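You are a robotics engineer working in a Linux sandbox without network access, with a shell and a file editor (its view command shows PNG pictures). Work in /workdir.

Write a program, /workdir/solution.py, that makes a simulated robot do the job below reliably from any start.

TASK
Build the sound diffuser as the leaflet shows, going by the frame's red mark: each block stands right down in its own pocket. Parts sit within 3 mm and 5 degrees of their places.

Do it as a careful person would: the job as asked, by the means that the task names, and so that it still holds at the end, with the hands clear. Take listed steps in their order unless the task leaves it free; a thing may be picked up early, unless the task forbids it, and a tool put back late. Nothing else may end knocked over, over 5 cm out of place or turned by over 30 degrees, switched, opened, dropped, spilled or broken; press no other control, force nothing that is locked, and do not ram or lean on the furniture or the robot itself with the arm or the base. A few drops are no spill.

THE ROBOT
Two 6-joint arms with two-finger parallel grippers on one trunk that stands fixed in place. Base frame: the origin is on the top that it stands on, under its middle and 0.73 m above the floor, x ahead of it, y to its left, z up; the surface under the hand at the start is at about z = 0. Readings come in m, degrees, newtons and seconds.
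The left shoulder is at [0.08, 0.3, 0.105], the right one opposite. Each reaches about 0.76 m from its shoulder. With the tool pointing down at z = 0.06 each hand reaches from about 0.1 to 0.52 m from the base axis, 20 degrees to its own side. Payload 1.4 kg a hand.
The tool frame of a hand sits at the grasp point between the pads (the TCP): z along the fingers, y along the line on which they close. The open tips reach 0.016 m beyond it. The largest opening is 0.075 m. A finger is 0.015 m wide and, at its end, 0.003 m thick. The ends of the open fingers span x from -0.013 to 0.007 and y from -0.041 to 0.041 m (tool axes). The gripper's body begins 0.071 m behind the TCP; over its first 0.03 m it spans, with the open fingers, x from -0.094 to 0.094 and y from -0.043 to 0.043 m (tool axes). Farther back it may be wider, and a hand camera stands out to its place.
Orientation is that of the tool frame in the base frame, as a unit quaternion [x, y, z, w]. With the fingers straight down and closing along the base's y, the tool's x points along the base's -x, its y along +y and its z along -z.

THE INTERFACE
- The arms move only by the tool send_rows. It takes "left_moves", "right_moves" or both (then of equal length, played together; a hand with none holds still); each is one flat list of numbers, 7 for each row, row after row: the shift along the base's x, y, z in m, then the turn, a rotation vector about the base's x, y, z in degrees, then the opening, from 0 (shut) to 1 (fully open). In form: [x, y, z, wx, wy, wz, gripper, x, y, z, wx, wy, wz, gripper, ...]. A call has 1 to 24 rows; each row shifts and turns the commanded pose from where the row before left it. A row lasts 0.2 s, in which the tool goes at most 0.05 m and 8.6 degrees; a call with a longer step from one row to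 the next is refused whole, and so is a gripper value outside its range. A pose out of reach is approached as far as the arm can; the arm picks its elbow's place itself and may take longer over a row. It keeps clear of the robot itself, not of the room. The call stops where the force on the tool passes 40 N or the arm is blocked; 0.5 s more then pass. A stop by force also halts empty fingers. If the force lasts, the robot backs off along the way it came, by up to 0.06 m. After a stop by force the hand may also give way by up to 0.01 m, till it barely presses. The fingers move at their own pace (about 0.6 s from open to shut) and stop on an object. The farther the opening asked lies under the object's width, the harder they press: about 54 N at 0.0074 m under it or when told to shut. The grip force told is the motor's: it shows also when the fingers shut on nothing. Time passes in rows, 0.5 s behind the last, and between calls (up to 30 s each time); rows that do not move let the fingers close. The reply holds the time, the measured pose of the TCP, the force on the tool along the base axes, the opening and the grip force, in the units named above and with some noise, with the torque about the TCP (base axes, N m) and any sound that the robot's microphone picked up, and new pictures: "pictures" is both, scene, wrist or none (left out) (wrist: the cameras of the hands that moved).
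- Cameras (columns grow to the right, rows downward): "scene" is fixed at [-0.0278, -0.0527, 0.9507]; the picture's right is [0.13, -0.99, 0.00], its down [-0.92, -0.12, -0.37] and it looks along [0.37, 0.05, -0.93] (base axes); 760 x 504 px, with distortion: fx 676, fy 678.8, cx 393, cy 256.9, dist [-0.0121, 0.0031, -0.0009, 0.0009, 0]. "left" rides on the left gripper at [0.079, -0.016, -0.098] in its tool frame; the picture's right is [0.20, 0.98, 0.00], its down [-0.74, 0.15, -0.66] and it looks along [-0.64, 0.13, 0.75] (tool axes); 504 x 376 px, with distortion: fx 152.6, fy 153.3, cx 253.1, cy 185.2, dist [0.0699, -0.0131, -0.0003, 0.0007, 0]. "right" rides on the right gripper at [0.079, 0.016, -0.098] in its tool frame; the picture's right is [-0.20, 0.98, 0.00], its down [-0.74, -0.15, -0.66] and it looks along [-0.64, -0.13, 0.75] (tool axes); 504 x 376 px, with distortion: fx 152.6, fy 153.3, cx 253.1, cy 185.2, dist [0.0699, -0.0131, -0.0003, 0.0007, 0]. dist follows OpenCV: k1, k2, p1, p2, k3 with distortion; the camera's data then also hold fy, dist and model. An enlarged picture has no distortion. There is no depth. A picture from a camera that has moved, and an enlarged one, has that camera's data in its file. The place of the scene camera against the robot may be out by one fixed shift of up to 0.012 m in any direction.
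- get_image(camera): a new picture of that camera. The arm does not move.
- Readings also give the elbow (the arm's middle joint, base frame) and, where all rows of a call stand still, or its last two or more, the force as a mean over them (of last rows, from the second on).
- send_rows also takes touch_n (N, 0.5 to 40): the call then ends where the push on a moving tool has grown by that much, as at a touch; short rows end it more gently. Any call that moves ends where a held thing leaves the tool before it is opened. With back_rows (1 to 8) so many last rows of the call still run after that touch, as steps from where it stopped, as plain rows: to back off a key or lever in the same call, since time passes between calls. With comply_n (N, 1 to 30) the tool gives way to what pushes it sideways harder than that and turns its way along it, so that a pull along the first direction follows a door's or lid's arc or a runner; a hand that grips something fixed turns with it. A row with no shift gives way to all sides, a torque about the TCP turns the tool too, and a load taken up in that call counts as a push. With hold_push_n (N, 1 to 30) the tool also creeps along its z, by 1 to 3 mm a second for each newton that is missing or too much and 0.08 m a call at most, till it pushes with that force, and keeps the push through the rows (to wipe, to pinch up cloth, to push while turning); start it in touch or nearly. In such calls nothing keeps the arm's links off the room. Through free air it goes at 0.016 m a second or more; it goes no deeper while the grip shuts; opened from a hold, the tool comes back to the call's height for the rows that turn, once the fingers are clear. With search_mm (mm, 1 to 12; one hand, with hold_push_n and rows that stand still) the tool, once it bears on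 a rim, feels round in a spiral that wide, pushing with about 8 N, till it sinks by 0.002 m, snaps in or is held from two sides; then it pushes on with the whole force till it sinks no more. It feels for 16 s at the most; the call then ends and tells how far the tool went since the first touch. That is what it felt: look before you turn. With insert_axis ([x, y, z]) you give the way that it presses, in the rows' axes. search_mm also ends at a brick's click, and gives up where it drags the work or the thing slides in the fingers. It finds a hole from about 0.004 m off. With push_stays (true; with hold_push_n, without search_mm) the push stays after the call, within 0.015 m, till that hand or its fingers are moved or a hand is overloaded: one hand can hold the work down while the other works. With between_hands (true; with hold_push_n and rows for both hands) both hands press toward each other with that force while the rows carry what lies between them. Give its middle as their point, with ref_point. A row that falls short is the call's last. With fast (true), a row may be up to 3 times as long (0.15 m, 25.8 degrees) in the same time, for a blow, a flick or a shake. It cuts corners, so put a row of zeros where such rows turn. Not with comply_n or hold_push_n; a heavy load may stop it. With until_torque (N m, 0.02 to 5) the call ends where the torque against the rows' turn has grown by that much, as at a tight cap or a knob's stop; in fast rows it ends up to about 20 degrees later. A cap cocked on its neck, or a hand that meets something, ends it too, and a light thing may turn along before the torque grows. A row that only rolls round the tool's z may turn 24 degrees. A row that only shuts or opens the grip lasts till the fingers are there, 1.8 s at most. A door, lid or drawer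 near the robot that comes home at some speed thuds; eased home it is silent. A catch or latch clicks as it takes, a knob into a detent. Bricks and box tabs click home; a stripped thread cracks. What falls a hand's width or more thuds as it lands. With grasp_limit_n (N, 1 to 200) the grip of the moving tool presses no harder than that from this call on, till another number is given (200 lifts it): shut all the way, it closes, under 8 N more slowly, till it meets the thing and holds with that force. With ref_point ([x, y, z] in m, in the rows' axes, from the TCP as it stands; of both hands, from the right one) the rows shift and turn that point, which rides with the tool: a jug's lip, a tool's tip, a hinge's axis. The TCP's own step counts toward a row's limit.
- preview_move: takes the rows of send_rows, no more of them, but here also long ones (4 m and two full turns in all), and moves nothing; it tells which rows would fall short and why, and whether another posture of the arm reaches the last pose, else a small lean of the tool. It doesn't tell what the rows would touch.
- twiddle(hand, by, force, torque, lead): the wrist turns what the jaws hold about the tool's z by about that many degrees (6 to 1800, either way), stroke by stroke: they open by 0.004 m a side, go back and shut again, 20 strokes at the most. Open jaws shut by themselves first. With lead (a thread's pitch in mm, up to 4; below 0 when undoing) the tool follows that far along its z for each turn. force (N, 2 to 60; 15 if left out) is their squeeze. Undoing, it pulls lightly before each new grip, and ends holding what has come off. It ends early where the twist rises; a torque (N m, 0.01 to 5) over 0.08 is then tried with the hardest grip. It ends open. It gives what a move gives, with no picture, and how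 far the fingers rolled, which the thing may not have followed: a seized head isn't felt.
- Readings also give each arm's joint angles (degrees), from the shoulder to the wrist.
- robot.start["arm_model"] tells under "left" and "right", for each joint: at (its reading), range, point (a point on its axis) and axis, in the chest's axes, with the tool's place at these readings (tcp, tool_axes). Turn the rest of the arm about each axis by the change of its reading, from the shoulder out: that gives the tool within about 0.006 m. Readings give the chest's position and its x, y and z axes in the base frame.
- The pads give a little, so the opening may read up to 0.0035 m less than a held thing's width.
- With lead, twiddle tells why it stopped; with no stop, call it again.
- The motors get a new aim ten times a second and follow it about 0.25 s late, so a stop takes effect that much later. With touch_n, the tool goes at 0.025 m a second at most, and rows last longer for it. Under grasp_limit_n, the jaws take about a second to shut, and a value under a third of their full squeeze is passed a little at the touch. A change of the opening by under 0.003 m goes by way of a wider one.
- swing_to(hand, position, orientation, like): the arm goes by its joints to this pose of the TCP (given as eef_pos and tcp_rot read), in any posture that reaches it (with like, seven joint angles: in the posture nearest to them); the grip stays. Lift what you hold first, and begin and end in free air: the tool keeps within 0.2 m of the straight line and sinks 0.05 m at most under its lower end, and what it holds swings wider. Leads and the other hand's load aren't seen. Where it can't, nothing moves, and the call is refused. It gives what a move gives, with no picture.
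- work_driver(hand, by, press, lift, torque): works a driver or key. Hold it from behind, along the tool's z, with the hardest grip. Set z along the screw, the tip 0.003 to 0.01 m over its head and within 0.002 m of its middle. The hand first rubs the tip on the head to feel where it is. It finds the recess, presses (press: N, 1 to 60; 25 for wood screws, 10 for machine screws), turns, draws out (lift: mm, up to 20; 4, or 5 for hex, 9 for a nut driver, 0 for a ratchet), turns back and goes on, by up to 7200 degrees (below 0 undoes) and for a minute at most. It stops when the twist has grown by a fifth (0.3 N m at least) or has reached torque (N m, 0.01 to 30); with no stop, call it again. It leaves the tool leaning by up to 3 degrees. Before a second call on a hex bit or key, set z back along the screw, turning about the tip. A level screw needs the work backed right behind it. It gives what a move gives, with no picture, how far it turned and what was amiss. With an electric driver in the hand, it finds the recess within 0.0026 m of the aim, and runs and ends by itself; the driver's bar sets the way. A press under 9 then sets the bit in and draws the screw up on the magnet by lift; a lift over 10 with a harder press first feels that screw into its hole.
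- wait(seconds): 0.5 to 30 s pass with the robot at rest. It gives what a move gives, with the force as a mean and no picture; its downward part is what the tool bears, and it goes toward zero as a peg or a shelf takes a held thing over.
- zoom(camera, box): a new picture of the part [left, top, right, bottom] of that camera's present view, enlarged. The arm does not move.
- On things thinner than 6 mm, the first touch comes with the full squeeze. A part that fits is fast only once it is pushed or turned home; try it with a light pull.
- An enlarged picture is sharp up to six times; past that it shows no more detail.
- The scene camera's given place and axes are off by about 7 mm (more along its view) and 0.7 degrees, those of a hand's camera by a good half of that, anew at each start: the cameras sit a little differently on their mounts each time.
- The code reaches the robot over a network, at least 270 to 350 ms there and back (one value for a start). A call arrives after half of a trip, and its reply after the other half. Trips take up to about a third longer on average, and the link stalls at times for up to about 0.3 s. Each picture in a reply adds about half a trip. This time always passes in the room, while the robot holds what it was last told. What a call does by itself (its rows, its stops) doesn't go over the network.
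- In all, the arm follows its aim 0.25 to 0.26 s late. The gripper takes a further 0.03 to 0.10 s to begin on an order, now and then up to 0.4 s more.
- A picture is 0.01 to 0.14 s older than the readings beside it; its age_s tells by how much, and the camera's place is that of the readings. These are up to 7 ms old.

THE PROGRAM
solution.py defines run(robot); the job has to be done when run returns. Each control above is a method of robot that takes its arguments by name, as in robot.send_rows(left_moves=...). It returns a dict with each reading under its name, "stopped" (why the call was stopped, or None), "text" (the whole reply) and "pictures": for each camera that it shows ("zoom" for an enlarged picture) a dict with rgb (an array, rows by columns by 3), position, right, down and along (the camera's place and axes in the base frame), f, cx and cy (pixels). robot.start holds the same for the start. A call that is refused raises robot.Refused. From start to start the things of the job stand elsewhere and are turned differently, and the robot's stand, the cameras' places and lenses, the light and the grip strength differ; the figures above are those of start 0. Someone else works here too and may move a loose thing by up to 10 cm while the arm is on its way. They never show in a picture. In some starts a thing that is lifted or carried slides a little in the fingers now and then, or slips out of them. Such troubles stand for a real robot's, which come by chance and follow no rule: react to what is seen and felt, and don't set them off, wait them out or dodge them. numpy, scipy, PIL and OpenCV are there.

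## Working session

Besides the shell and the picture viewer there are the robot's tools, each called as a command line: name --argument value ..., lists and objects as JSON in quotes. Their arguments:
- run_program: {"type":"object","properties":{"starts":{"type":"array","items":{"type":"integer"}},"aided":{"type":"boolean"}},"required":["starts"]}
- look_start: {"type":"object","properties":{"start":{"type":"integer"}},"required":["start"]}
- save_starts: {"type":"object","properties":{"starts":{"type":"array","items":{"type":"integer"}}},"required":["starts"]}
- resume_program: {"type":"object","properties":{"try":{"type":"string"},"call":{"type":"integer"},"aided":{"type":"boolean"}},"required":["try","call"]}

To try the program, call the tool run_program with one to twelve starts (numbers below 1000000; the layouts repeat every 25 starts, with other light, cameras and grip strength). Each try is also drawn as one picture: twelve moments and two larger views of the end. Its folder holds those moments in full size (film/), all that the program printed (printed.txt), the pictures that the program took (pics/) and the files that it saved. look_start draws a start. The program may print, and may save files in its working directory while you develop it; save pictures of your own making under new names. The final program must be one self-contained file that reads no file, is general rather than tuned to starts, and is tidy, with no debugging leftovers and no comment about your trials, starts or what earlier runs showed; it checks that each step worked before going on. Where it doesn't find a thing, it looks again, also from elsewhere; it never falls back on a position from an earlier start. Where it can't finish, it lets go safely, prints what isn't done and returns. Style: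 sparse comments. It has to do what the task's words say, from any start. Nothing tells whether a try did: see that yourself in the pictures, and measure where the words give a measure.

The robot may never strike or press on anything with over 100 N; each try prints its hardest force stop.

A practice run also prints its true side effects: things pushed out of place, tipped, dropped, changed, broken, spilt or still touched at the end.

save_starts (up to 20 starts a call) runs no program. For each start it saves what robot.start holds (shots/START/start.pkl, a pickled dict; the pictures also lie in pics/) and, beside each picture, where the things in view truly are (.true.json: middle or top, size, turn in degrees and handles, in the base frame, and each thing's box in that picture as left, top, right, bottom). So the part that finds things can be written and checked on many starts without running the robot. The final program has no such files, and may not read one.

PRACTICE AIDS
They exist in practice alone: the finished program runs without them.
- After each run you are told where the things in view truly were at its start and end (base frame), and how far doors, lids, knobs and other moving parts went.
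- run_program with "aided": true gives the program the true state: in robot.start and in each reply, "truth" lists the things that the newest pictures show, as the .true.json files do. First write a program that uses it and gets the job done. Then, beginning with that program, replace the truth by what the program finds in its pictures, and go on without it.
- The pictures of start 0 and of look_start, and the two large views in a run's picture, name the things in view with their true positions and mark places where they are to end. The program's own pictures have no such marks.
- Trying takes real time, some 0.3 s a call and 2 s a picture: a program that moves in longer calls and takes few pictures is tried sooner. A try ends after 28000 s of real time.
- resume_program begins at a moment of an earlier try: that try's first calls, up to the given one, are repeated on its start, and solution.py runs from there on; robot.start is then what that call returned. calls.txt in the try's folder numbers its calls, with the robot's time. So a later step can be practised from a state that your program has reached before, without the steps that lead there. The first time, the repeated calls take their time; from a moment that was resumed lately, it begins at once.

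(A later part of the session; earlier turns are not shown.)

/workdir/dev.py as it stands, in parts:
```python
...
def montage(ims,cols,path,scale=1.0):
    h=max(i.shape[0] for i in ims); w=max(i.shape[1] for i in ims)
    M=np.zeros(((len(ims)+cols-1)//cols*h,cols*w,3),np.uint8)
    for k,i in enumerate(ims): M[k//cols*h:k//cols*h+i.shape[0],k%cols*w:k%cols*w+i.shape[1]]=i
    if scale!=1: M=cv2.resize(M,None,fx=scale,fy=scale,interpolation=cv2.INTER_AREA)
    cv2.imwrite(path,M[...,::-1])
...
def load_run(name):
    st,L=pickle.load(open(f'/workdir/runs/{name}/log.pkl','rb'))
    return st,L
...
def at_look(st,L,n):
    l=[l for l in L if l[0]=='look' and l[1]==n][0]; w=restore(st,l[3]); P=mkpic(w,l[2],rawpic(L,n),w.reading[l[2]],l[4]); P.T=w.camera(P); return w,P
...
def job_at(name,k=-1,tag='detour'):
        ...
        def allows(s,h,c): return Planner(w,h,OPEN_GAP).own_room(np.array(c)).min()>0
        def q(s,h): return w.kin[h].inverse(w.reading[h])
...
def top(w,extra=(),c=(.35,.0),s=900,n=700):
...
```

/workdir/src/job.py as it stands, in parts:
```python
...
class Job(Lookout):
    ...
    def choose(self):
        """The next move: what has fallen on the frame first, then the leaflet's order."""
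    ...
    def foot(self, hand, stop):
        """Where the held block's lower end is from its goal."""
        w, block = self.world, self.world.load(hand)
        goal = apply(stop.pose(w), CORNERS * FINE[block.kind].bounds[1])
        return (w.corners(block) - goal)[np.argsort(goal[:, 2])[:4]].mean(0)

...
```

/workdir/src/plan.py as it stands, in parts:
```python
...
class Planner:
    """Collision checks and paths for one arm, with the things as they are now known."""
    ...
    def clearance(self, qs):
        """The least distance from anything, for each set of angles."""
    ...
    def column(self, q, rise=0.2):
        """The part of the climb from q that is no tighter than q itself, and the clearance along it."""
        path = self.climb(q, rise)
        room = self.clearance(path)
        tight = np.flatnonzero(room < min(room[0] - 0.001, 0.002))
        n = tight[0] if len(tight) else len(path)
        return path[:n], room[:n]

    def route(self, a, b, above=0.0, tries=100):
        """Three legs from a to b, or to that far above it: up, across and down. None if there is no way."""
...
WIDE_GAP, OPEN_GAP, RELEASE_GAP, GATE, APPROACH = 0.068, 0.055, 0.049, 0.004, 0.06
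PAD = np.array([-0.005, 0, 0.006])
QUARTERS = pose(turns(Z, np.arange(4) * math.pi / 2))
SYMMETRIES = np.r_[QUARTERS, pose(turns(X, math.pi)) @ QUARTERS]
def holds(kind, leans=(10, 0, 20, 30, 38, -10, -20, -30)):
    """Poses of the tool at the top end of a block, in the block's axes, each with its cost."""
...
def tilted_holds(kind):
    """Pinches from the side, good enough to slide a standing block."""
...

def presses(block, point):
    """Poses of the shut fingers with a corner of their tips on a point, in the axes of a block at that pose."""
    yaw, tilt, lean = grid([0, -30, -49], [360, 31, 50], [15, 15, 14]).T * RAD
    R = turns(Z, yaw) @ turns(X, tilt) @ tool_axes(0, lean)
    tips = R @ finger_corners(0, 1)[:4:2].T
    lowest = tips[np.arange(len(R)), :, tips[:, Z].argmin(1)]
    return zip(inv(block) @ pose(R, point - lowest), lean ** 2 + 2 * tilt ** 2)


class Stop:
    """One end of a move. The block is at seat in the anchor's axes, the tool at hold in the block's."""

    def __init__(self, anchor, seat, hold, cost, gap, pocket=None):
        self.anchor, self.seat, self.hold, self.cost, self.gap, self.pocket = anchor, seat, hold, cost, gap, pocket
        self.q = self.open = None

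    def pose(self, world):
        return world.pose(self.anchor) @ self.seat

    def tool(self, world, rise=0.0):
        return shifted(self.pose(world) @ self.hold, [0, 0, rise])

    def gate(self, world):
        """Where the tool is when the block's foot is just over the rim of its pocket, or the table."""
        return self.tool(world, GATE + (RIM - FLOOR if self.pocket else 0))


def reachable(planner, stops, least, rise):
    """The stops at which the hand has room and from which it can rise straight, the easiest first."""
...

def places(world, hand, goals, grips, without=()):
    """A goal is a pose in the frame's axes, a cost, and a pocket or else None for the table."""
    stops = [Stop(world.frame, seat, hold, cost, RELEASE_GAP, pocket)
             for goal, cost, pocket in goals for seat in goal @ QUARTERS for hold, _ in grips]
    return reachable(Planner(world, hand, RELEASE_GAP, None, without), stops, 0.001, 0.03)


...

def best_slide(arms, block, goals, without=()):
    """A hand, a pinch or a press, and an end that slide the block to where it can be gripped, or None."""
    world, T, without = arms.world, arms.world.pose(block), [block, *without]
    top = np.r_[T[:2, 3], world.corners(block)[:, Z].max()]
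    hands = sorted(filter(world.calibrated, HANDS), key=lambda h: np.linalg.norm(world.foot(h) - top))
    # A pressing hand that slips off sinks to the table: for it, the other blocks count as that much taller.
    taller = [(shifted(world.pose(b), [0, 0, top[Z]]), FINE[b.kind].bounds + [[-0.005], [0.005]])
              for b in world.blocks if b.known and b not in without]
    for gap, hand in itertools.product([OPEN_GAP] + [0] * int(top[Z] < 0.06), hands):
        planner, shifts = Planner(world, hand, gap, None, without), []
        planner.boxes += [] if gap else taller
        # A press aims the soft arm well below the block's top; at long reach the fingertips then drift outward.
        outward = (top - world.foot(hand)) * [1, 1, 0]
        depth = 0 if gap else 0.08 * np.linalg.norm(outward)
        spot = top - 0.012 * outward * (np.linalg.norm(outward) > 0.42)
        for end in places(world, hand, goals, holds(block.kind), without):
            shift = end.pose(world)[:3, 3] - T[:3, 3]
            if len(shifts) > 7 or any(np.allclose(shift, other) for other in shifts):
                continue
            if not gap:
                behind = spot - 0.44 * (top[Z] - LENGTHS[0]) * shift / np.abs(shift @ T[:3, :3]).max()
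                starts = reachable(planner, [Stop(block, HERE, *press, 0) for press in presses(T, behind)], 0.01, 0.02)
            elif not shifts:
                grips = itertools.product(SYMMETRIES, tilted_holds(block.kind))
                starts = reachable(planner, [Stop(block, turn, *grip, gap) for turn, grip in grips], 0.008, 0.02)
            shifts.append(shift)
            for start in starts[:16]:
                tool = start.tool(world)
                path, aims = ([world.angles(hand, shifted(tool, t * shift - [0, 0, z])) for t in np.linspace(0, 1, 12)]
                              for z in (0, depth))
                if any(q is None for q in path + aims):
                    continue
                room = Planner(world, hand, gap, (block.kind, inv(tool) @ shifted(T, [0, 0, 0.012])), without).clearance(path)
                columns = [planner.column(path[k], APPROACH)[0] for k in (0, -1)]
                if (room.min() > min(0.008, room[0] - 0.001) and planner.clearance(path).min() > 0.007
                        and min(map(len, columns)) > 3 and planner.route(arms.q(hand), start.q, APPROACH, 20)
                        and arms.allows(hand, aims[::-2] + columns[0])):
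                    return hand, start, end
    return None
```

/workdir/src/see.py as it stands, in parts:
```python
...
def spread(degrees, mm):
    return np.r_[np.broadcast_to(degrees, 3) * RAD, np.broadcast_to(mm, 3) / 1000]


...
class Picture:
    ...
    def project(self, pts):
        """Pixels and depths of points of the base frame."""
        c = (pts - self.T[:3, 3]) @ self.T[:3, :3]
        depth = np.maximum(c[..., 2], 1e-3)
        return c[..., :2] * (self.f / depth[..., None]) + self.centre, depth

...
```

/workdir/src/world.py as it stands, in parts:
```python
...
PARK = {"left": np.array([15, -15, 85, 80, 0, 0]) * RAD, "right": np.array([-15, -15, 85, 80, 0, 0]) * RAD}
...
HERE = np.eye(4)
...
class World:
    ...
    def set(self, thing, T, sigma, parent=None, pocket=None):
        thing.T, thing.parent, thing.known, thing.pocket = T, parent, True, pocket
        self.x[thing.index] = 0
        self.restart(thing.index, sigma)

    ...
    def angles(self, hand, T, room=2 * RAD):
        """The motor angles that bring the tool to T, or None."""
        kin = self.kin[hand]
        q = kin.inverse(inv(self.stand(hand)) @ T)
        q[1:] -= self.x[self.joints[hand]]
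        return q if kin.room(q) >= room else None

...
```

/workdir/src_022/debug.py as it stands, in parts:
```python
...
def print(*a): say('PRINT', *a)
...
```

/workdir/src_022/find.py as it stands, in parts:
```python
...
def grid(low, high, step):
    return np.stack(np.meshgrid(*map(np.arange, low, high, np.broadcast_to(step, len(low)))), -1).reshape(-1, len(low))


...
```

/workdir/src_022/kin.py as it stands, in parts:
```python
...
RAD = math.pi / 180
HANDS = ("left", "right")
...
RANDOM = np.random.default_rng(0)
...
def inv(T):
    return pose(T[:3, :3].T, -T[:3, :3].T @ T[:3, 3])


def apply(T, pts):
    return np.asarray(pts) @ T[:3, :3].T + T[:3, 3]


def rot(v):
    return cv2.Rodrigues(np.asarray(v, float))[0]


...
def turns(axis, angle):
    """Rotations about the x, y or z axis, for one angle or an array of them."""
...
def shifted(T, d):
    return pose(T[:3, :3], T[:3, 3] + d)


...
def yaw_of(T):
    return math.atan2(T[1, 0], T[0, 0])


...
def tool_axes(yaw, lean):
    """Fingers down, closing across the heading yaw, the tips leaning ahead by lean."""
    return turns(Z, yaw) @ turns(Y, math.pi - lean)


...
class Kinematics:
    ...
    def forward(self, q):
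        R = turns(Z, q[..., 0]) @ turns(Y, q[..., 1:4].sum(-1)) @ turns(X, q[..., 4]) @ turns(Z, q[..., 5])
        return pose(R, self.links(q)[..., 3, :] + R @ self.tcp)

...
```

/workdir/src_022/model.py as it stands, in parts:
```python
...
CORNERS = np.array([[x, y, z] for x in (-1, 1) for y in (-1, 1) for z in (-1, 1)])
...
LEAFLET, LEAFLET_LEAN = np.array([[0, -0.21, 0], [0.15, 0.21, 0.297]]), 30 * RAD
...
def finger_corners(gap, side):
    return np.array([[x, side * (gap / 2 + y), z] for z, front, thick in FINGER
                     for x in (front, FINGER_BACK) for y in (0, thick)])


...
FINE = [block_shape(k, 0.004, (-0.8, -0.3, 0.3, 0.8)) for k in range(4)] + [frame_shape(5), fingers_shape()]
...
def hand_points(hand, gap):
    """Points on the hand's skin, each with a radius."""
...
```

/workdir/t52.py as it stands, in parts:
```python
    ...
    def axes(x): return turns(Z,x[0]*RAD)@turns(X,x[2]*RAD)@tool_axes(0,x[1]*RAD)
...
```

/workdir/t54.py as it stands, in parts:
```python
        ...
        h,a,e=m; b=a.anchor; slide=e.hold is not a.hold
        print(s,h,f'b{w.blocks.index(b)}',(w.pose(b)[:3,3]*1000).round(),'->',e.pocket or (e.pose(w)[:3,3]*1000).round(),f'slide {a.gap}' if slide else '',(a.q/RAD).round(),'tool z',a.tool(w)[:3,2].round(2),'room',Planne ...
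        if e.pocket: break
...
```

```bash
cd /workdir && python3 - <<'E'
p=open('src/plan.py').read()
old=p[p.index('def presses('):p.index('class Stop')]
new='''def hooks(T, kind, way):
    """Poses of the shut fingers just behind a block at T that is to go that way, in the block's axes.
    Best are those that slant over its upper edge."""
    yaw, tilt, lean = grid([0, -30, -49], [360, 31, 50], [15, 15, 14]).T * RAD
    R = turns(Z, yaw) @ turns(X, tilt) @ tool_axes(0, lean)
    corners = np.hstack([finger_corners(0, side).reshape(-1, 4, 3) for side in (1, -1)])
    pts = np.linspace(corners[:5], corners[1:6], 6).reshape(-1, 3) @ R.transpose(0, 2, 1)
    box = apply(T, CORNERS * FINE[kind].bounds[1])
    lift = TIP_HEIGHT - pts[..., Z].min(1)
    ahead = np.where(pts[..., Z] + lift[:, None] < box[:, Z].max(), pts @ way, -1)
    foremost = ahead > ahead.max(1, keepdims=True) - 0.0015
    touch = (pts * foremost[..., None]).sum(1) / foremost.sum(1)[:, None]
    behind = T[:3, 3] + way * (((box - T[:3, 3]) @ way).min() - LEAD)
    slant = np.arctan2((touch - pts[np.arange(len(R)), pts[..., Z].argmin(1)]) @ way, box[:, Z].max() - TIP_HEIGHT)
    return zip(inv(T) @ pose(R, np.c_[(behind - touch)[:, :2], lift]), 4 * (slant - 45 * RAD) ** 2 + tilt ** 2)


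'''
p=p.replace(old,new)
p=p.replace('''PAD = np.array(''','''TIP_HEIGHT, LEAD = 0.018, 0.006
PAD = np.array(''')
old=p[p.index('def best_slide'):]
new='''def best_slide(arms, block, goals, without=()):
    """A hand, a pinch or a hook, and an end that slide the block to where it can be gripped, or None."""
    world, T, without = arms.world, arms.world.pose(block), [block, *without]
    hands = sorted(filter(world.calibrated, HANDS), key=lambda h: np.linalg.norm(world.foot(h) - T[:3, 3]))
    # A hook presses down and may sink to the table: for it, the other blocks count as that much taller.
    taller = [(shifted(world.pose(b), [0, 0, TIP_HEIGHT]), FINE[b.kind].bounds + [[-0.005], [0.005]])
              for b in world.blocks if b.known and b not in without]
    for gap, hand in itertools.product((OPEN_GAP, 0), hands):
        planner, shifts = Planner(world, hand, gap, None, without), []
        planner.boxes += [] if gap else taller
        # Pressing aims the soft arm well below where it is.
        depth = 0 if gap else 0.08 * np.linalg.norm(T[:3, 3] - world.foot(hand))
        for end in places(world, hand, goals, holds(block.kind), without):
            shift = (end.pose(world) - T)[:3, 3] * [1, 1, 0]
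            if len(shifts) > 7 or any(np.allclose(shift, other) for other in shifts):
                continue
            if not gap:
                grips = hooks(T, block.kind, shift / np.linalg.norm(shift))
                starts = reachable(planner, [Stop(block, HERE, *grip, gap) for grip in grips], 0.008, 0.02)
            elif not shifts:
                grips = itertools.product(SYMMETRIES, tilted_holds(block.kind))
                starts = reachable(planner, [Stop(block, turn, *grip, gap) for turn, grip in grips], 0.008, 0.02)
            shifts.append(shift)
            for start in starts[:16]:
                tool = start.tool(world)
                path, aims = ([world.angles(hand, shifted(tool, t * shift - [0, 0, z])) for t in np.linspace(0, 1, 12)]
                              for z in (0, depth))
                if any(q is None for q in path + aims):
                    continue
                room = Planner(world, hand, gap, (block.kind, inv(tool) @ shifted(T, [0, 0, 0.012])), without).clearance(path)
                columns = [planner.column(path[k], APPROACH)[0] for k in (0, -1)]
                if (room.min() > min(0.008, room[0] - 0.001) and planner.clearance(path).min() > 0.007
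                        and min(map(len, columns)) > 3 and planner.route(arms.q(hand), start.q, APPROACH, 20)
                        and arms.allows(hand, aims[::-2] + columns[0])):
                    return hand, start, end
    return None
'''
p=p.replace(old,new)
open('src/plan.py','w').write(p)
E
cat > t72.py <<'E'
exec(open('dev.py').read())
ims=[]
for name in sys.argv[1:]:
    name,_,k0=name.partition(':')
    j,w,st,L=job_at(name,int(k0 or 0))
    for h in HANDS: w.reading[h]=w.kin[h].forward(PARK[h])
    for k in range(9):
        t=time.time(); m=j.choose()
        if not m: print(name,'none',round(time.time()-t)); break
        h,a,e=m; b=a.anchor; slide=e.hold is not a.hold
        print(name,h,f'b{w.blocks.index(b)}',(w.pose(b)[:3,3]*1000).round(),'->',e.pocket or (e.pose(w)[:3,3]*1000).round(),f'SLIDE {a.gap} cost {a.cost:.1f} tcp {(a.tool(w)[:3,3]*1000).round()}' if slide else '',(a.q/RAD).round(),'z',a.tool(w)[:3,2].round(2),'room',Planner(w,h,a.gap,None,[b]).clearance([a.q]).round(3),round(time.time()-t,1),'s')
        if slide and not a.gap:
            im=top(w,[apply(a.tool(w),hand_points(h,0)[:,:3]),w.corners(b)+e.pose(w)[:3,3]-w.pose(b)[:3,3]],c=w.pose(b)[:2,3]-[.04,0],s=1400,n=400); cv2.putText(im,name,(5,20),0,.6,(0,0,0),2); ims.append(im)
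        if e.pocket: break
        w.set(b,e.pose(w),spread(1,1))
if ims: montage(ims,4,'m.png',.75)
E
python3 t72.py 023_start136 022_start111 023_start171 023_start147 023_start128 023_start139 022_start114 021_start82 020_start87 020_start75 022_start102 022_start102:1 022_start102:2 019_start62 019_start69 022_start106 022_start109
```

```text
023_start136 none 1
022_start111 none 1
023_start171 left b14 [481.  74.  53.] -> [130. -28.  53.]  [-27.  39.  59.  66.   8.  18.] z [ 0.21 -0.27 -0.94] room [0.042] 12.7 s
023_start171 left b15 [453. 163.  53.] -> [ 130. -128.   53.]  [-18.  32.  68.  73.  -5. -39.] z [ 0.17  0.05 -0.98] room [0.044] 9.7 s
023_start171 left b1 [527. 197.  15.] -> [410. 172.  15.] SLIDE 0 cost 1.3 tcp [561. 198.  34.] [-17.  32.  93.  21.  -5.  45.] z [ 0.58 -0.08 -0.81] room [0.01] 1.1 s
023_start171 left b1 [410. 172.  15.] -> (2, 0)  [-17.  33.  84.  65.   0. -28.] z [ 0.  0. -1.] room [0.018] 0.1 s
023_start147 none 0
023_start128 left b15 [401. 287.  53.] -> [ 150. -167.   52.]  [ -3.   6. 104.  51.  -5. -17.] z [ 0.33  0.07 -0.94] room [0.036] 2.9 s
023_start128 left b2 [557. 283.  15.] -> [170.  33.  15.]  [ -3.  25. 110.  -0.  -4.  -6.] z [ 0.72  0.03 -0.69] room [0.003] 0.2 s
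023_start128 left b2 [170.  33.  15.] -> (2, 0)  [-66.  15. 108.  57.   1.  -9.] z [ 0. -0. -1.] room [0.012] 0.1 s
023_start139 none 1
022_start114 none 1
021_start82 left b14 [452. 207.  52.] -> [290. 209.  52.]  [-14.  28.  73.  70.   9.  51.] z [ 0.06 -0.16 -0.99] room [0.085] 3.1 s
021_start82 left b0 [513. 304.  15.] -> (3, 2)  [-1. 43. 65. 69. 10. 85.] z [ 0.01 -0.17 -0.98] room [0.004] 0.1 s
020_start87 right b1 [ 59. -79.  15.] -> (3, 2)  [ 89. -20. 141.  38.  -7. -10.] z [-0.08  0.33 -0.94] room [0.003] 0.1 s
020_start75 right b4 [ 320. -257.   28.] -> (2, 2)  [  9.   1. 120.  51.  -3.  -2.] z [ 0.17  0.04 -0.98] room [0.02] 0.2 s
022_start102 left b4 [141. 285.  28.] -> [170. 241.  28.] SLIDE 0.055 cost 0.4 tcp [148. 285.  53.] [-18. -28. 143.  68. -11. -29.] z [-0.05  0.2  -0.98] room [0.017] 0.6 s
022_start102 left b4 [170. 241.  28.] -> (3, 0)  [-29. -36. 145.  61.  -7. -39.] z [ 0.17  0.04 -0.98] room [0.022] 0.1 s
022_start102 left b8 [254. 318.  40.] -> [110.   1.  40.]  [  1. -19. 130.  63.   9.  77.] z [ 0.05 -0.17 -0.98] room [0.013] 7.2 s
022_start102 left b4 [156. 376.  27.] -> [190. 341.  27.] SLIDE 0.055 cost 0.5 tcp [157. 378.  52.] [-11. -11. 144.  70. -19.  69.] z [-0.37  0.38 -0.85] room [0.015] 0.5 s
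022_start102 left b4 [190. 341.  27.] -> (3, 0)  [ 20. -33. 143.  65. -11. -79.] z [-0.04  0.17 -0.98] room [0.019] 0.1 s
022_start102 left b4 [164. 338.  28.] -> [170. 281.  28.] SLIDE 0.055 cost 1.3 tcp [166. 329.  56.] [-26. -21. 143.  70. -11.  54.] z [-0.16  0.28 -0.95] room [0.011] 0.7 s
022_start102 left b4 [170. 281.  28.] -> (3, 0)  [-38. -25. 143.  66.  -7.  42.] z [-0.04  0.17 -0.98] room [0.011] 0.1 s
019_start62 right b4 [ 152. -294.   28.] -> [ 190. -263.   28.] SLIDE 0.055 cost 0.6 tcp [ 156. -303.   51.] [-28.  -8. 137.  74.  -3.  54.] z [-0.36  0.23 -0.9 ] room [0.017] 0.5 s
019_start62 right b4 [ 190. -263.   28.] -> (1, 1)  [ 11. -32. 142.  67.   8.  91.] z [ 0.04 -0.17 -0.98] room [0.028] 0.1 s
019_start69 left b4 [154. 304.  28.] -> [190. 263.  28.] SLIDE 0.055 cost 1.1 tcp [158. 294.  52.] [-38.  -2. 137.  75.  -8.  47.] z [-0.33  0.41 -0.85] room [0.014] 0.5 s
019_start69 left b4 [190. 263.  28.] -> (0, 3)  [-21. -44. 148.  57. -10. -28.] z [ 0.34  0.05 -0.94] room [0.011] 0.1 s
022_start106 left b14 [440. 175.  53.] -> [170. 189.  52.]  [-18.  31.  70.  75.   9.  41.] z [ 0.08 -0.15 -0.98] room [0.059] 7.1 s
022_start106 left b2 [366. 189.  15.] -> (2, 0)  [-21.  25.  96.  63.   2.  25.] z [ 0.  0. -1.] room [0.018] 0.1 s
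022_start109 left b14 [392. 268.  53.] -> [ 30. 103.  53.]  [-7. 11. 96. 67. 11. 76.] z [ 0.03 -0.17 -0.98] room [0.025] 6.9 s
022_start109 left b3 [462. 293.  15.] -> (2, 0)  [ 2. 28. 88. 59. 21. 89.] z [ 0.03 -0.34 -0.94] room [0.006] 0.1 s
```

View /workdir/m.png

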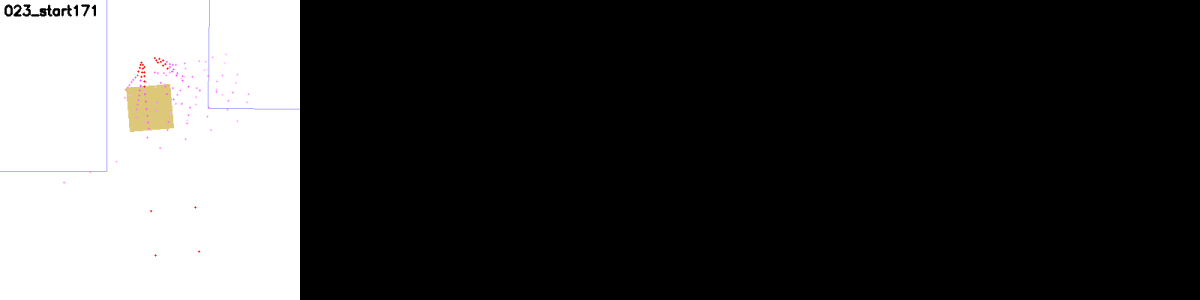

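```bash
cd /workdir && cat > t77.py <<'E'
exec(open('dev.py').read())
st,L=load_run('023_start136'); ims=[]
ls=[l[1] for l in L if l[0]=='look']; print(ls)
for n in [n for n in ls if 136<n<160][:6]:
    w,P=at_look(st,L,n); im=P.rgb.copy()
    for T in w.leaflets:
        c=apply(T,(LEAFLET[0]+LEAFLET[1])/2+CORNERS*(LEAFLET[1]-LEAFLET[0])/2)
        for a in range(8):
            for b in range(a):
                if bin(a^b).count('1')==1:
                    pts=np.linspace(c[a],c[b],60); pts=pts[pts[:,2]>-.001]; px,d=P.project(pts)
                    for u in px[(d>.02)&(np.abs(px).max(1)<2000)]: cv2.circle(im,tuple(int(v) for v in u),1,(0,255,0),-1)
    cv2.putText(im,str(n),(5,20),0,.6,(255,0,0),2); ims.append(im)
montage(ims,3,'m.png',.9)
E
python3 t77.py
```

```text
[6, 8, 11, 13, 15, 17, 20, 22, 25, 28, 31, 34, 37, 40, 44, 46, 51, 54, 57, 60, 64, 66, 71, 74, 78, 81, 86, 88, 93, 96, 102, 105, 121, 123, 128, 134, 139, 141, 150, 154, 158, 160, 170, 172, 177, 179, 186, 188, 192, 194, 202, 205, 209, 211, 221, 223]
```

View /workdir/m.png

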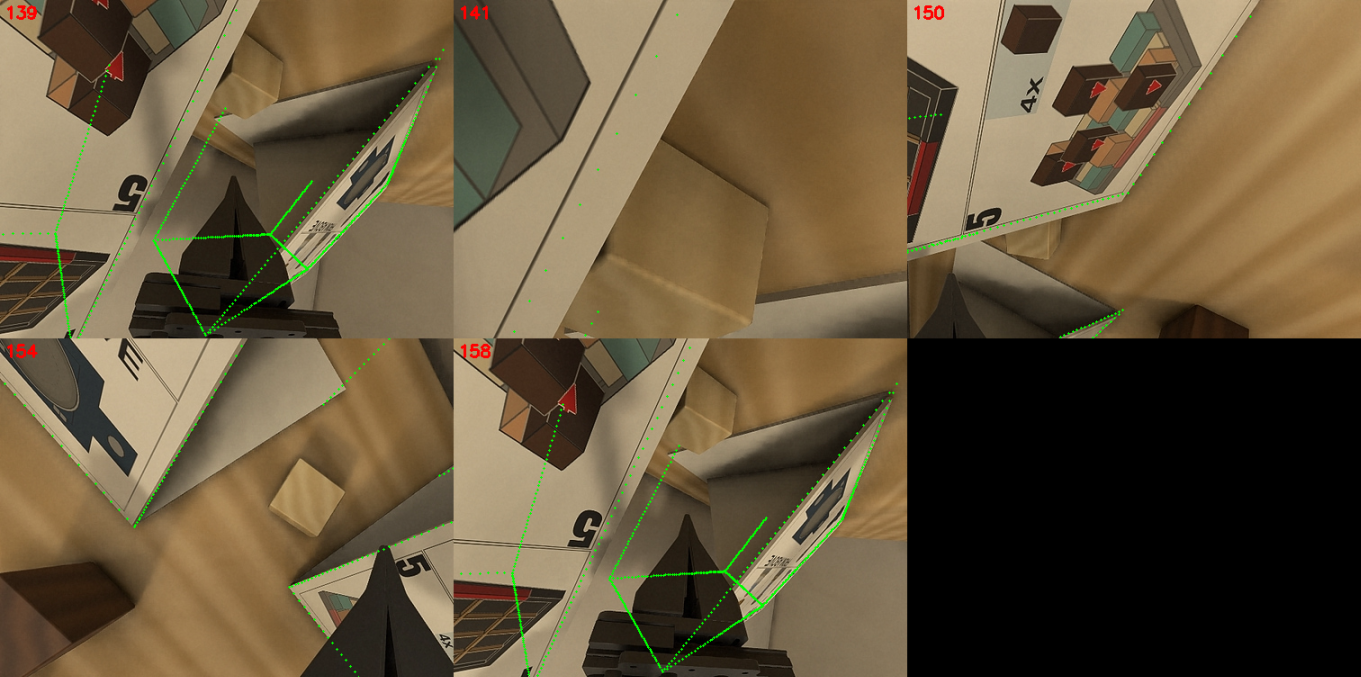

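View /workdir/runs/023_start136/film.png

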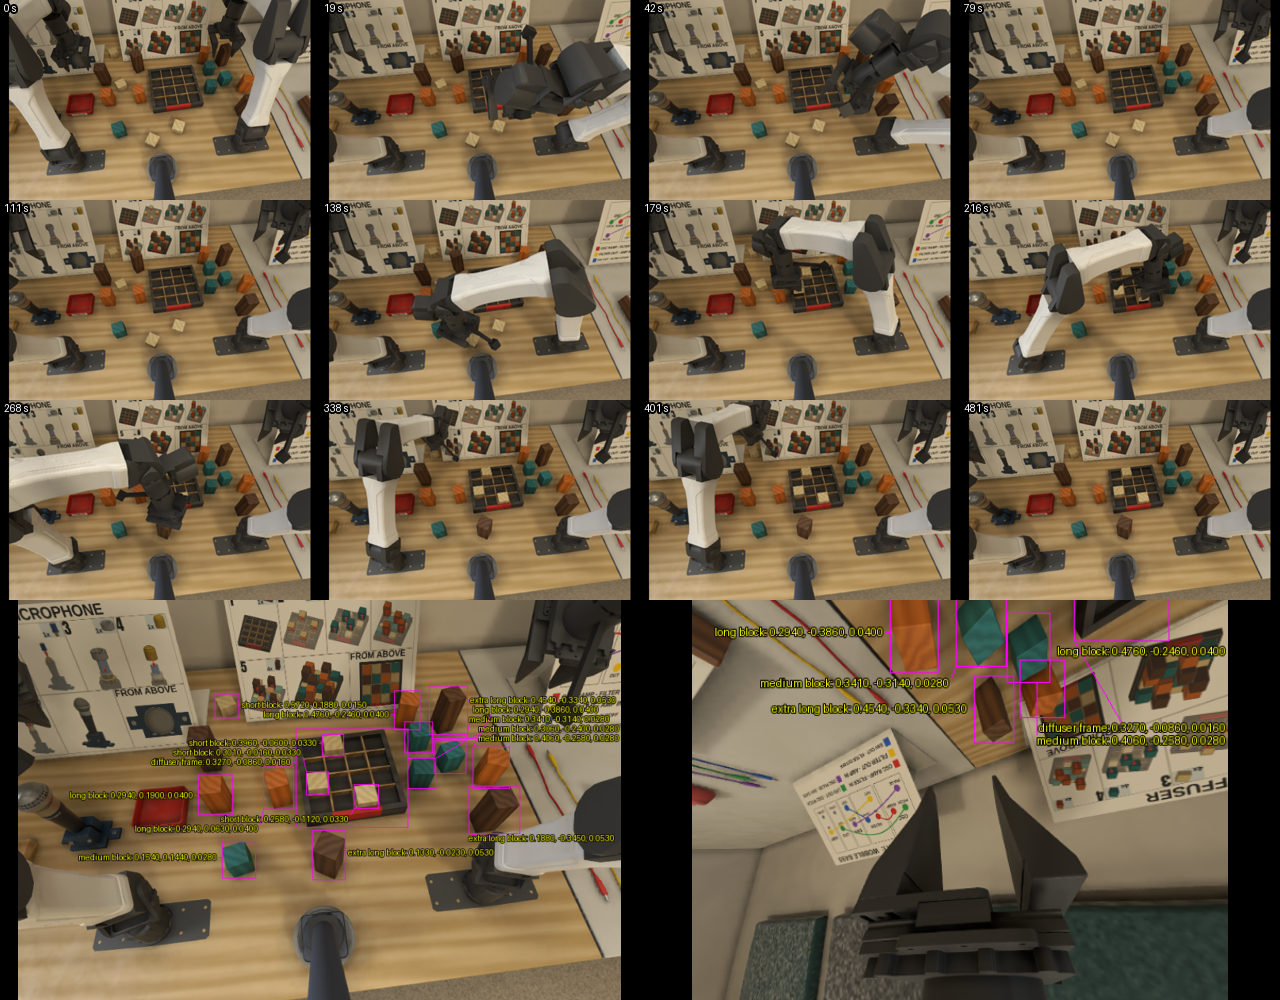

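```bash
cd /workdir && cat > t78.py <<'E'
exec(open('dev.py').read())
def hk(T,kind,way,tip,lead,yaw,tilt,lean):
    R = turns(Z, yaw) @ turns(X, tilt) @ tool_axes(0, lean)
    corners = np.hstack([finger_corners(0, side).reshape(-1, 4, 3) for side in (1, -1)])
    pts = np.linspace(corners[:3], corners[1:4], 5).reshape(-1, 3) @ R.transpose(0, 2, 1)
    box = apply(T, CORNERS * FINE[kind].bounds[1])
    lift = tip - pts[..., Z].min(1)
    ahead = np.where(pts[..., Z] + lift[:, None] < box[:, Z].max(), pts @ way, -1)
    foremost = ahead > ahead.max(1, keepdims=True) - 0.0015
    touch = (pts * foremost[..., None]).sum(1) / foremost.sum(1)[:, None]
    behind = T[:3, 3] - way * (.021/np.abs(way@T[:3,:2]).max() + lead)
    return pose(R, np.c_[(behind - touch)[:, :2], lift])
for name in sys.argv[1:]:
    j,w,st,L=job_at(name,0); b=[b for b in w.blocks if b.known and not b.pocket and b.kind==0][0]; T=w.pose(b); h='left'
    for hh in HANDS: w.reading[hh]=w.kin[hh].forward(PARK[hh])
    loose=[o for o in w.blocks if not o.pocket]; P=Planner(w,h,0,None,loose)
    print(name,(T[:3,3]*1000).round(),round(yaw_of(T)/RAD)%90,[ (S[:2,3]*1000).round() for S in w.leaflets])
    way=np.array([-math.cos(.22),-math.sin(.22),0])
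    for tip,lead in ((.018,.005),(.023,.004),(.029,.002),(.029,-.01)):
        ang=RANDOM.uniform([0,-45,-70],[360,45,70],(9000,3))*RAD
        tools=hk(T,0,way,tip,lead,*ang.T)
        qs=[w.angles(h,t,4*RAD) for t in tools]; i=np.flatnonzero([q is not None for q in qs])
        room=np.concatenate([P.clearance([qs[k] for k in c]) for c in np.array_split(i,10)]); o=np.argsort(-room)[:2]
        print('   ',tip,lead,len(i),(room>.008).sum(),*['| %.4f %s %s'%(room[k],(ang[i[k]]/RAD).round(),(qs[i[k]]/RAD).round()) for k in o])
E
python3 t78.py 023_start136 023_start171 023_start147 023_start128 023_start139 022_start114
```

```text
023_start136 [569. 192.  15.] 22 [array([519., -69.]), array([455., 453.])]
    0.018 0.005 1888 0 | 0.0047 [ 5.  2. 40.] [-14.  41.  76.  25. -13. -14.] | 0.0045 [ 8.  6. 50.] [-16.  36.  89.   7. -21. -13.]
    0.023 0.004 1847 0 | 0.0070 [358.  11.  52.] [-16.  33.  96.  -1. -18.  -2.] | 0.0069 [11.  1. 52.] [-17.  34.  94.   4. -21. -18.]
    0.029 0.002 1859 7 | 0.0161 [12.  4. 54.] [-19.  32.  97.   2. -26. -18.] | 0.0123 [14.  2. 53.] [-18.  32.  96.   3. -26. -20.]
    0.029 -0.01 2061 23 | 0.0166 [ 9.  7. 54.] [-20.  30. 100.   1. -26. -14.] | 0.0135 [29. -0. 48.] [-20.  36.  84.  23. -34. -39.]
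023_start171 [527. 197.  15.] 5 [array([526., -69.]), array([467., 448.])]
    0.018 0.005 2315 50 | 0.0173 [293.  44.  18.] [-20.  28. 108.   0. -13.  54.] | 0.0173 [304.  45.  26.] [-20.  28. 110.  -5. -14.  48.]
    0.023 0.004 2264 172 | 0.0224 [282.  40.   4.] [-21.  29. 102.  13. -16.  59.] | 0.0216 [22. 15. 48.] [-22.  36.  87.  27. -39. -31.]
    0.029 0.002 2352 378 | 0.0287 [10. 15. 48.] [-21.  29.  98.  15. -32. -18.] | 0.0287 [ 0. 20. 47.] [-21.  28. 101.  11. -29.  -6.]
    0.029 -0.01 2475 618 | 0.0288 [ 7. 11. 46.] [-20.  25. 102.  14. -26. -19.] | 0.0288 [23. 11. 47.] [-22.  31.  91.  28. -37. -35.]
023_start147 [580. 241.  15.] 33 [array([517., -27.]), array([461., 498.])]
    0.018 0.005 1794 0 | 0.0077 [10.  9. 49.] [-10.  37.  87.  11. -20.  -8.] | 0.0060 [12.  5. 41.] [ -9.  41.  76.  26. -16. -15.]
    0.023 0.004 1825 2 | 0.0110 [13.  4. 53.] [-10.  33.  96.   2. -20. -12.] | 0.0087 [ 4.  6. 55.] [ -9.  32. 100.  -4. -14.  -5.]
    0.029 0.002 1886 3 | 0.0125 [22.  3. 54.] [-13.  33.  95.   5. -28. -21.] | 0.0089 [ 9.  6. 42.] [-10.  37.  82.  23. -16. -12.]
    0.029 -0.01 2028 28 | 0.0179 [13.  8. 53.] [-13.  30. 100.   2. -24. -11.] | 0.0119 [31.  2. 51.] [-14.  35.  88.  18. -34. -33.]
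023_start128 [557. 283.  15.] 3 [array([516.,  25.]), array([461., 550.])]
    0.018 0.005 2102 0 | 0.0064 [ 8.  3. 32.] [ -3.  41.  74.  35.  -8. -10.] | 0.0063 [10.  1. 41.] [ -3.  34.  89.  17.  -9. -12.]
    0.023 0.004 2123 9 | 0.0139 [ 3.  3. 50.] [ -3.  28. 103.  -1.  -7.  -4.] | 0.0120 [18.  1. 48.] [ -6.  30.  97.   8. -17. -18.]
    0.029 0.002 2178 39 | 0.0160 [359.   6.  53.] [ -4.  24. 110.  -6.  -6.   1.] | 0.0138 [323.  35.  45.] [ -4.  23. 116. -13.   3.  44.]
    0.029 -0.01 2314 142 | 0.0230 [10.  3. 52.] [ -6.  23. 109.  -2. -15. -10.] | 0.0217 [23.  1. 49.] [ -8.  26. 102.   8. -23. -23.]
023_start139 [545. 247.  15.] 81 [array([523., -19.]), array([461., 497.])]
    0.018 0.005 2243 1 | 0.0085 [25.  6. 51.] [-13.  33.  94.  12. -31. -22.] | 0.0067 [293.  32.  23.] [-8. 29. 98. 14.  5. 64.]
    0.023 0.004 2332 23 | 0.0162 [13. 11. 48.] [-13.  30.  97.  10. -25. -10.] | 0.0152 [281.  43.  10.] [-12.  26. 109.   2.  -4.  75.]
    0.029 0.002 2325 153 | 0.0230 [272.  45.   4.] [-13.  23. 113.  -0.  -5.  81.] | 0.0221 [33.  7. 52.] [-16.  32.  92.  19. -38. -31.]
    0.029 -0.01 2383 251 | 0.0267 [288.  43.  17.] [-12.  21. 114.   1.  -3.  69.] | 0.0266 [301.  41.  22.] [-13.  22. 111.   2.  -7.  59.]
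022_start114 [546. 266.  15.] 80 [array([524., -15.]), array([464., 503.])]
    0.018 0.005 2273 0 | 0.0079 [17. 14. 49.] [-11.  33.  95.  10. -28. -10.] | 0.0078 [23. 14. 49.] [-12.  35.  91.  14. -32. -15.]
    0.023 0.004 2192 3 | 0.0122 [19. 14. 50.] [-12.  32.  96.  10. -30. -11.] | 0.0089 [291.  43.  12.] [-12.  28. 105.   4.  -9.  67.]
    0.029 0.002 2215 38 | 0.0185 [11. 17. 47.] [-13.  29.  97.  11. -27.  -4.] | 0.0176 [281.  41.   6.] [-12.  26. 106.   8.  -7.  73.]
    0.029 -0.01 2476 148 | 0.0228 [280.  45.   6.] [-13.  22. 114.   0.  -8.  75.] | 0.0212 [276.  41.   5.] [-11.  22. 111.   6.  -5.  78.]
```

```bash
cd /workdir && python3 - <<'E'
p=open('src/plan.py').read()
old=p[p.index('def hooks('):p.index('class Stop')]
new='''def hook_holds(T, kind, way, R):
    """Shut fingers with the axes R, just behind a block at T that is to go that way, in the block's axes.
    They best slant over a low block's upper edge and meet a taller one with their tips."""
    outline = np.hstack([finger_corners(0, side).reshape(-1, 4, 3) for side in (1, -1)])
    pts = np.linspace(outline[:5], outline[1:6], 5).reshape(-1, 3) @ R.transpose(0, 2, 1)
    tips = pts[np.arange(len(R)), pts[..., Z].argmin(1)]
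    depth = apply(T, CORNERS * FINE[kind].bounds[1])[:, Z].max() - HOOK_HEIGHT
    ahead = np.where(pts[..., Z] < tips[:, Z:] + depth, pts @ way, -1)
    foremost = ahead > ahead.max(1, keepdims=True) - 0.0015
    touch = (pts * foremost[..., None]).sum(1) / foremost.sum(1)[:, None]
    behind = T[:3, 3] - way * (1 / np.abs(way @ T[:3, :3] / FINE[kind].bounds[1]).max() + LEAD)
    slant = np.arctan2((touch - tips) @ way, depth) - 45 * RAD * (depth < 0.025)
    return zip(inv(T) @ pose(R, np.c_[(behind - touch)[:, :2], HOOK_HEIGHT - tips[:, Z]]), 3 * slant ** 2)


'''
p=p.replace(old,new)
p=p.replace('''TIP_HEIGHT, LEAD = 0.018, 0.006
''','''# A hook's tip starts this high and this far behind the block, and bears down by SINK as it draws.
HOOK_HEIGHT, LEAD, SINK = 0.023, 0.005, 0.01
''')
p=p.replace('''def places(world''','''def hooks(planner, block, way):
    """A search, ever narrower, for the slants at which a hook has most room."""
    yaw, tilt, lean = grid([0, -40, -52], [360, 41, 53], [15, 20, 13]).T * RAD
    T, R = planner.world.pose(block), turns(Z, yaw) @ turns(X, tilt) @ tool_axes(0, lean)
    for least, step in ((-0.005, 6), (0.001, 3), (0.004, 2), (0.005, 0)):
        stops = reachable(planner, [Stop(block, HERE, *grip, 0) for grip in hook_holds(T, block.kind, way, R)], least, 0.02)
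        if not stops:
            break
        R = np.array([T[:3, :3] @ stop.hold[:3, :3] @ rot(RANDOM.normal(size=3) * step * RAD * (k > 0))
                      for stop in stops[:12] for k in range(14)])
    return stops


def places(world''')
old=p[p.index('def best_slide'):]
new='''def best_slide(arms, block, goals, without=()):
    """A hand, a pinch or a hook, and an end that slide the block to where it can be gripped, or None."""
    world, T, gone = arms.world, arms.world.pose(block), [block, *without]
    hands = sorted(filter(world.calibrated, HANDS), key=lambda h: np.linalg.norm(world.foot(h) - T[:3, 3]))
    for gap, hand in itertools.product((OPEN_GAP, 0), hands):
        planner, shifts = Planner(world, hand, gap, None, gone), []
        for end in places(world, hand, goals, holds(block.kind), gone):
            shift = (end.pose(world) - T)[:3, 3] * [1, 1, 0]
            if len(shifts) > 7 or any(np.allclose(shift, other) for other in shifts):
                continue
            if not gap:
                starts = hooks(planner, block, shift / np.linalg.norm(shift))
            elif not shifts:
                grips = itertools.product(SYMMETRIES, tilted_holds(block.kind))
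                starts = reachable(planner, [Stop(block, turn, *grip, gap) for turn, grip in grips], 0.008, 0.02)
            shifts.append(shift)
            for start in starts[:16]:
                tool = start.tool(world)
                path, aims = ([world.angles(hand, shifted(tool, t * step)) for t in np.linspace(0, 1, 12)]
                              for step in (shift, stroke(shift, gap)))
                if any(q is None for q in path + aims):
                    continue
                load = block.kind, inv(tool) @ shifted(T, [0, 0, 0.012])
                room = Planner(world, hand, gap, load, gone).clearance(path)
                column, empty = Planner(world, hand, gap, None, without).column(start.q, APPROACH)
                if (room.min() > min(0.008, room[0] - 0.001) and planner.clearance(aims).min() > 0
                        and empty[0] > 0 and min(len(column), len(planner.column(path[-1], APPROACH)[0])) > 3
                        and planner.route(arms.q(hand), start.q, APPROACH, 20) and arms.allows(hand, aims[::-2] + column)):
                    return hand, start, end
    return None
'''
p=p.replace(old,'''def stroke(shift, gap):
    """The way of a pinch, or of a hook if the fingers are shut, that shifts a block."""
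    return shift + [0, 0, 0.003] if gap else shift * (1 + LEAD / np.linalg.norm(shift)) - [0, 0, SINK]


'''+new)
open('src/plan.py','w').write(p)
E
python3 t72.py 023_start136 022_start111 023_start171 023_start147 023_start128 023_start139 022_start114 022_start121
```

```text
023_start136 left b13 [399. 219.  53.] -> [130. -20.  52.]  [-14.  17.  90.  63.  -2. -14.] z [ 0.17 -0.   -0.98] room [0.085] 10.7 s
023_start136 left b0 [569. 192.  15.] -> [450. 160.  15.] SLIDE 0 cost 0.5 tcp [594. 198.  38.] [-17.  33.  96.   0. -21. -13.] z [ 0.79  0.14 -0.6 ] room [0.011] 0.8 s
023_start136 left b0 [450. 160.  15.] -> (1, 3)  [-14.  22. 100.  38.  24.  49.] z [ 0.19 -0.46 -0.87] room [0.017] 0.2 s
022_start111 left b12 [401. 219.  53.] -> [130. -17.  52.]  [-14.  16.  90.  63.  -2. -14.] z [ 0.17 -0.   -0.98] room [0.085] 9.3 s
022_start111 left b0 [571. 192.  15.] -> [450. 163.  15.] SLIDE 0 cost 0.3 tcp [596. 197.  38.] [-17.  33.  96.   0. -21. -12.] z [ 0.79  0.14 -0.6 ] room [0.012] 0.6 s
022_start111 left b0 [450. 163.  15.] -> (1, 3)  [-14.  22. 100.  38.  24.  50.] z [ 0.18 -0.47 -0.87] room [0.017] 0.2 s
023_start171 left b15 [453. 163.  53.] -> [130. -28.  53.]  [-18.  32.  68.  73.  -5. -39.] z [ 0.17  0.05 -0.98] room [0.033] 15.1 s
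023_start171 left b1 [527. 197.  15.] -> [470. 172.  15.] SLIDE 0 cost 0.0 tcp [553. 207.  39.] [-18.  31.  94.  19. -22.   3.] z [ 0.67  0.18 -0.72] room [0.014] 2.6 s
023_start171 left b1 [470. 172.  15.] -> (2, 0)  [-18.  37.  76.  65.   9.  61.] z [ 0.02 -0.17 -0.98] room [0.01] 0.2 s
023_start147 left b13 [376. 231.  52.] -> [150.  14.  53.]  [-12.  11.  98.  63.   4.  15.] z [ 0.15 -0.08 -0.98] room [0.024] 7.9 s
023_start147 left b15 [465. 168.  53.] -> [170. 114.  53.]  [-17.  35.  64.  73.  -2. -19.] z [ 0.17  0.   -0.98] room [0.065] 7.8 s
023_start147 left b2 [580. 241.  15.] -> [450. 214.  15.] SLIDE 0 cost 0.4 tcp [606. 246.  38.] [-10.  33.  96.   1. -20. -12.] z [ 0.78  0.21 -0.59] room [0.011] 0.6 s
023_start147 left b2 [450. 214.  15.] -> (0, 1)  [-11.  30.  88.  57.  -6. -45.] z [ 0.15  0.1  -0.98] room [0.016] 0.1 s
023_start128 left b15 [401. 287.  53.] -> [ 150. -167.   52.]  [ -3.   6. 104.  51.  -5. -17.] z [ 0.33  0.07 -0.94] room [0.036] 4.2 s
023_start128 left b2 [557. 283.  15.] -> [170.  33.  15.]  [ -3.  25. 110.  -0.  -4.  -6.] z [ 0.72  0.03 -0.69] room [0.003] 0.2 s
023_start128 left b2 [170.  33.  15.] -> (2, 0)  [-66.  15. 108.  57.   1.  -9.] z [ 0. -0. -1.] room [0.012] 0.2 s
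023_start139 left b12 [459. 157.  53.] -> [130.   8.  52.]  [-19.  34.  65.  71.  -0. -13.] z [ 0.17 -0.02 -0.98] room [0.016] 11.5 s
023_start139 left b13 [439. 228.  53.] -> [ 90. -92.  52.]  [-10.  24.  80.  67.  -3. -26.] z [ 0.17  0.05 -0.98] room [0.049] 10.4 s
023_start139 left b2 [545. 247.  15.] -> [450. 208.  15.] SLIDE 0 cost 0.0 tcp [571. 253.  37.] [-11.  26. 108.   0.  -5.  64.] z [ 0.72 -0.03 -0.69] room [0.013] 1.2 s
023_start139 left b2 [450. 208.  15.] -> (3, 2)  [-12.  40.  72.  68.   2.  -3.] z [ 0. -0. -1.] room [0.018] 0.1 s
022_start114 left b13 [439. 232.  52.] -> [150.  21.  52.]  [ -9.  24.  80.  67.  -3. -26.] z [ 0.17  0.05 -0.98] room [0.012] 9.5 s
022_start114 left b14 [459. 162.  53.] -> [ 90. -59.  52.]  [-19.  34.  65.  71.  -0. -13.] z [ 0.17 -0.02 -0.98] room [0.058] 9.5 s
022_start114 left b0 [546. 266.  15.] -> [450. 221.  15.] SLIDE 0 cost 1.5 tcp [574. 275.  39.] [-12.  35.  89.  18. -34. -17.] z [ 0.61  0.47 -0.64] room [0.007] 1.0 s
022_start114 left b0 [450. 221.  15.] -> (3, 2)  [-11.  39.  73.  68.   2.  -1.] z [ 0.  0. -1.] room [0.018] 0.1 s
022_start121 left b13 [454. 163.  53.] -> [130. -30.  52.]  [-18.  32.  68.  73.  -5. -39.] z [ 0.17  0.05 -0.98] room [0.031] 13.8 s
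022_start121 left b1 [528. 197.  14.] -> [470. 170.  14.] SLIDE 0 cost 0.0 tcp [553. 209.  39.] [-17.  29.  98.  14. -21.  -5.] z [ 0.69  0.17 -0.7 ] room [0.016] 3.0 s
022_start121 left b1 [470. 170.  14.] -> (2, 0)  [-15.  48.  59.  75.   0. -26.] z [ 0.  0. -1.] room [0.01] 0.1 s
```

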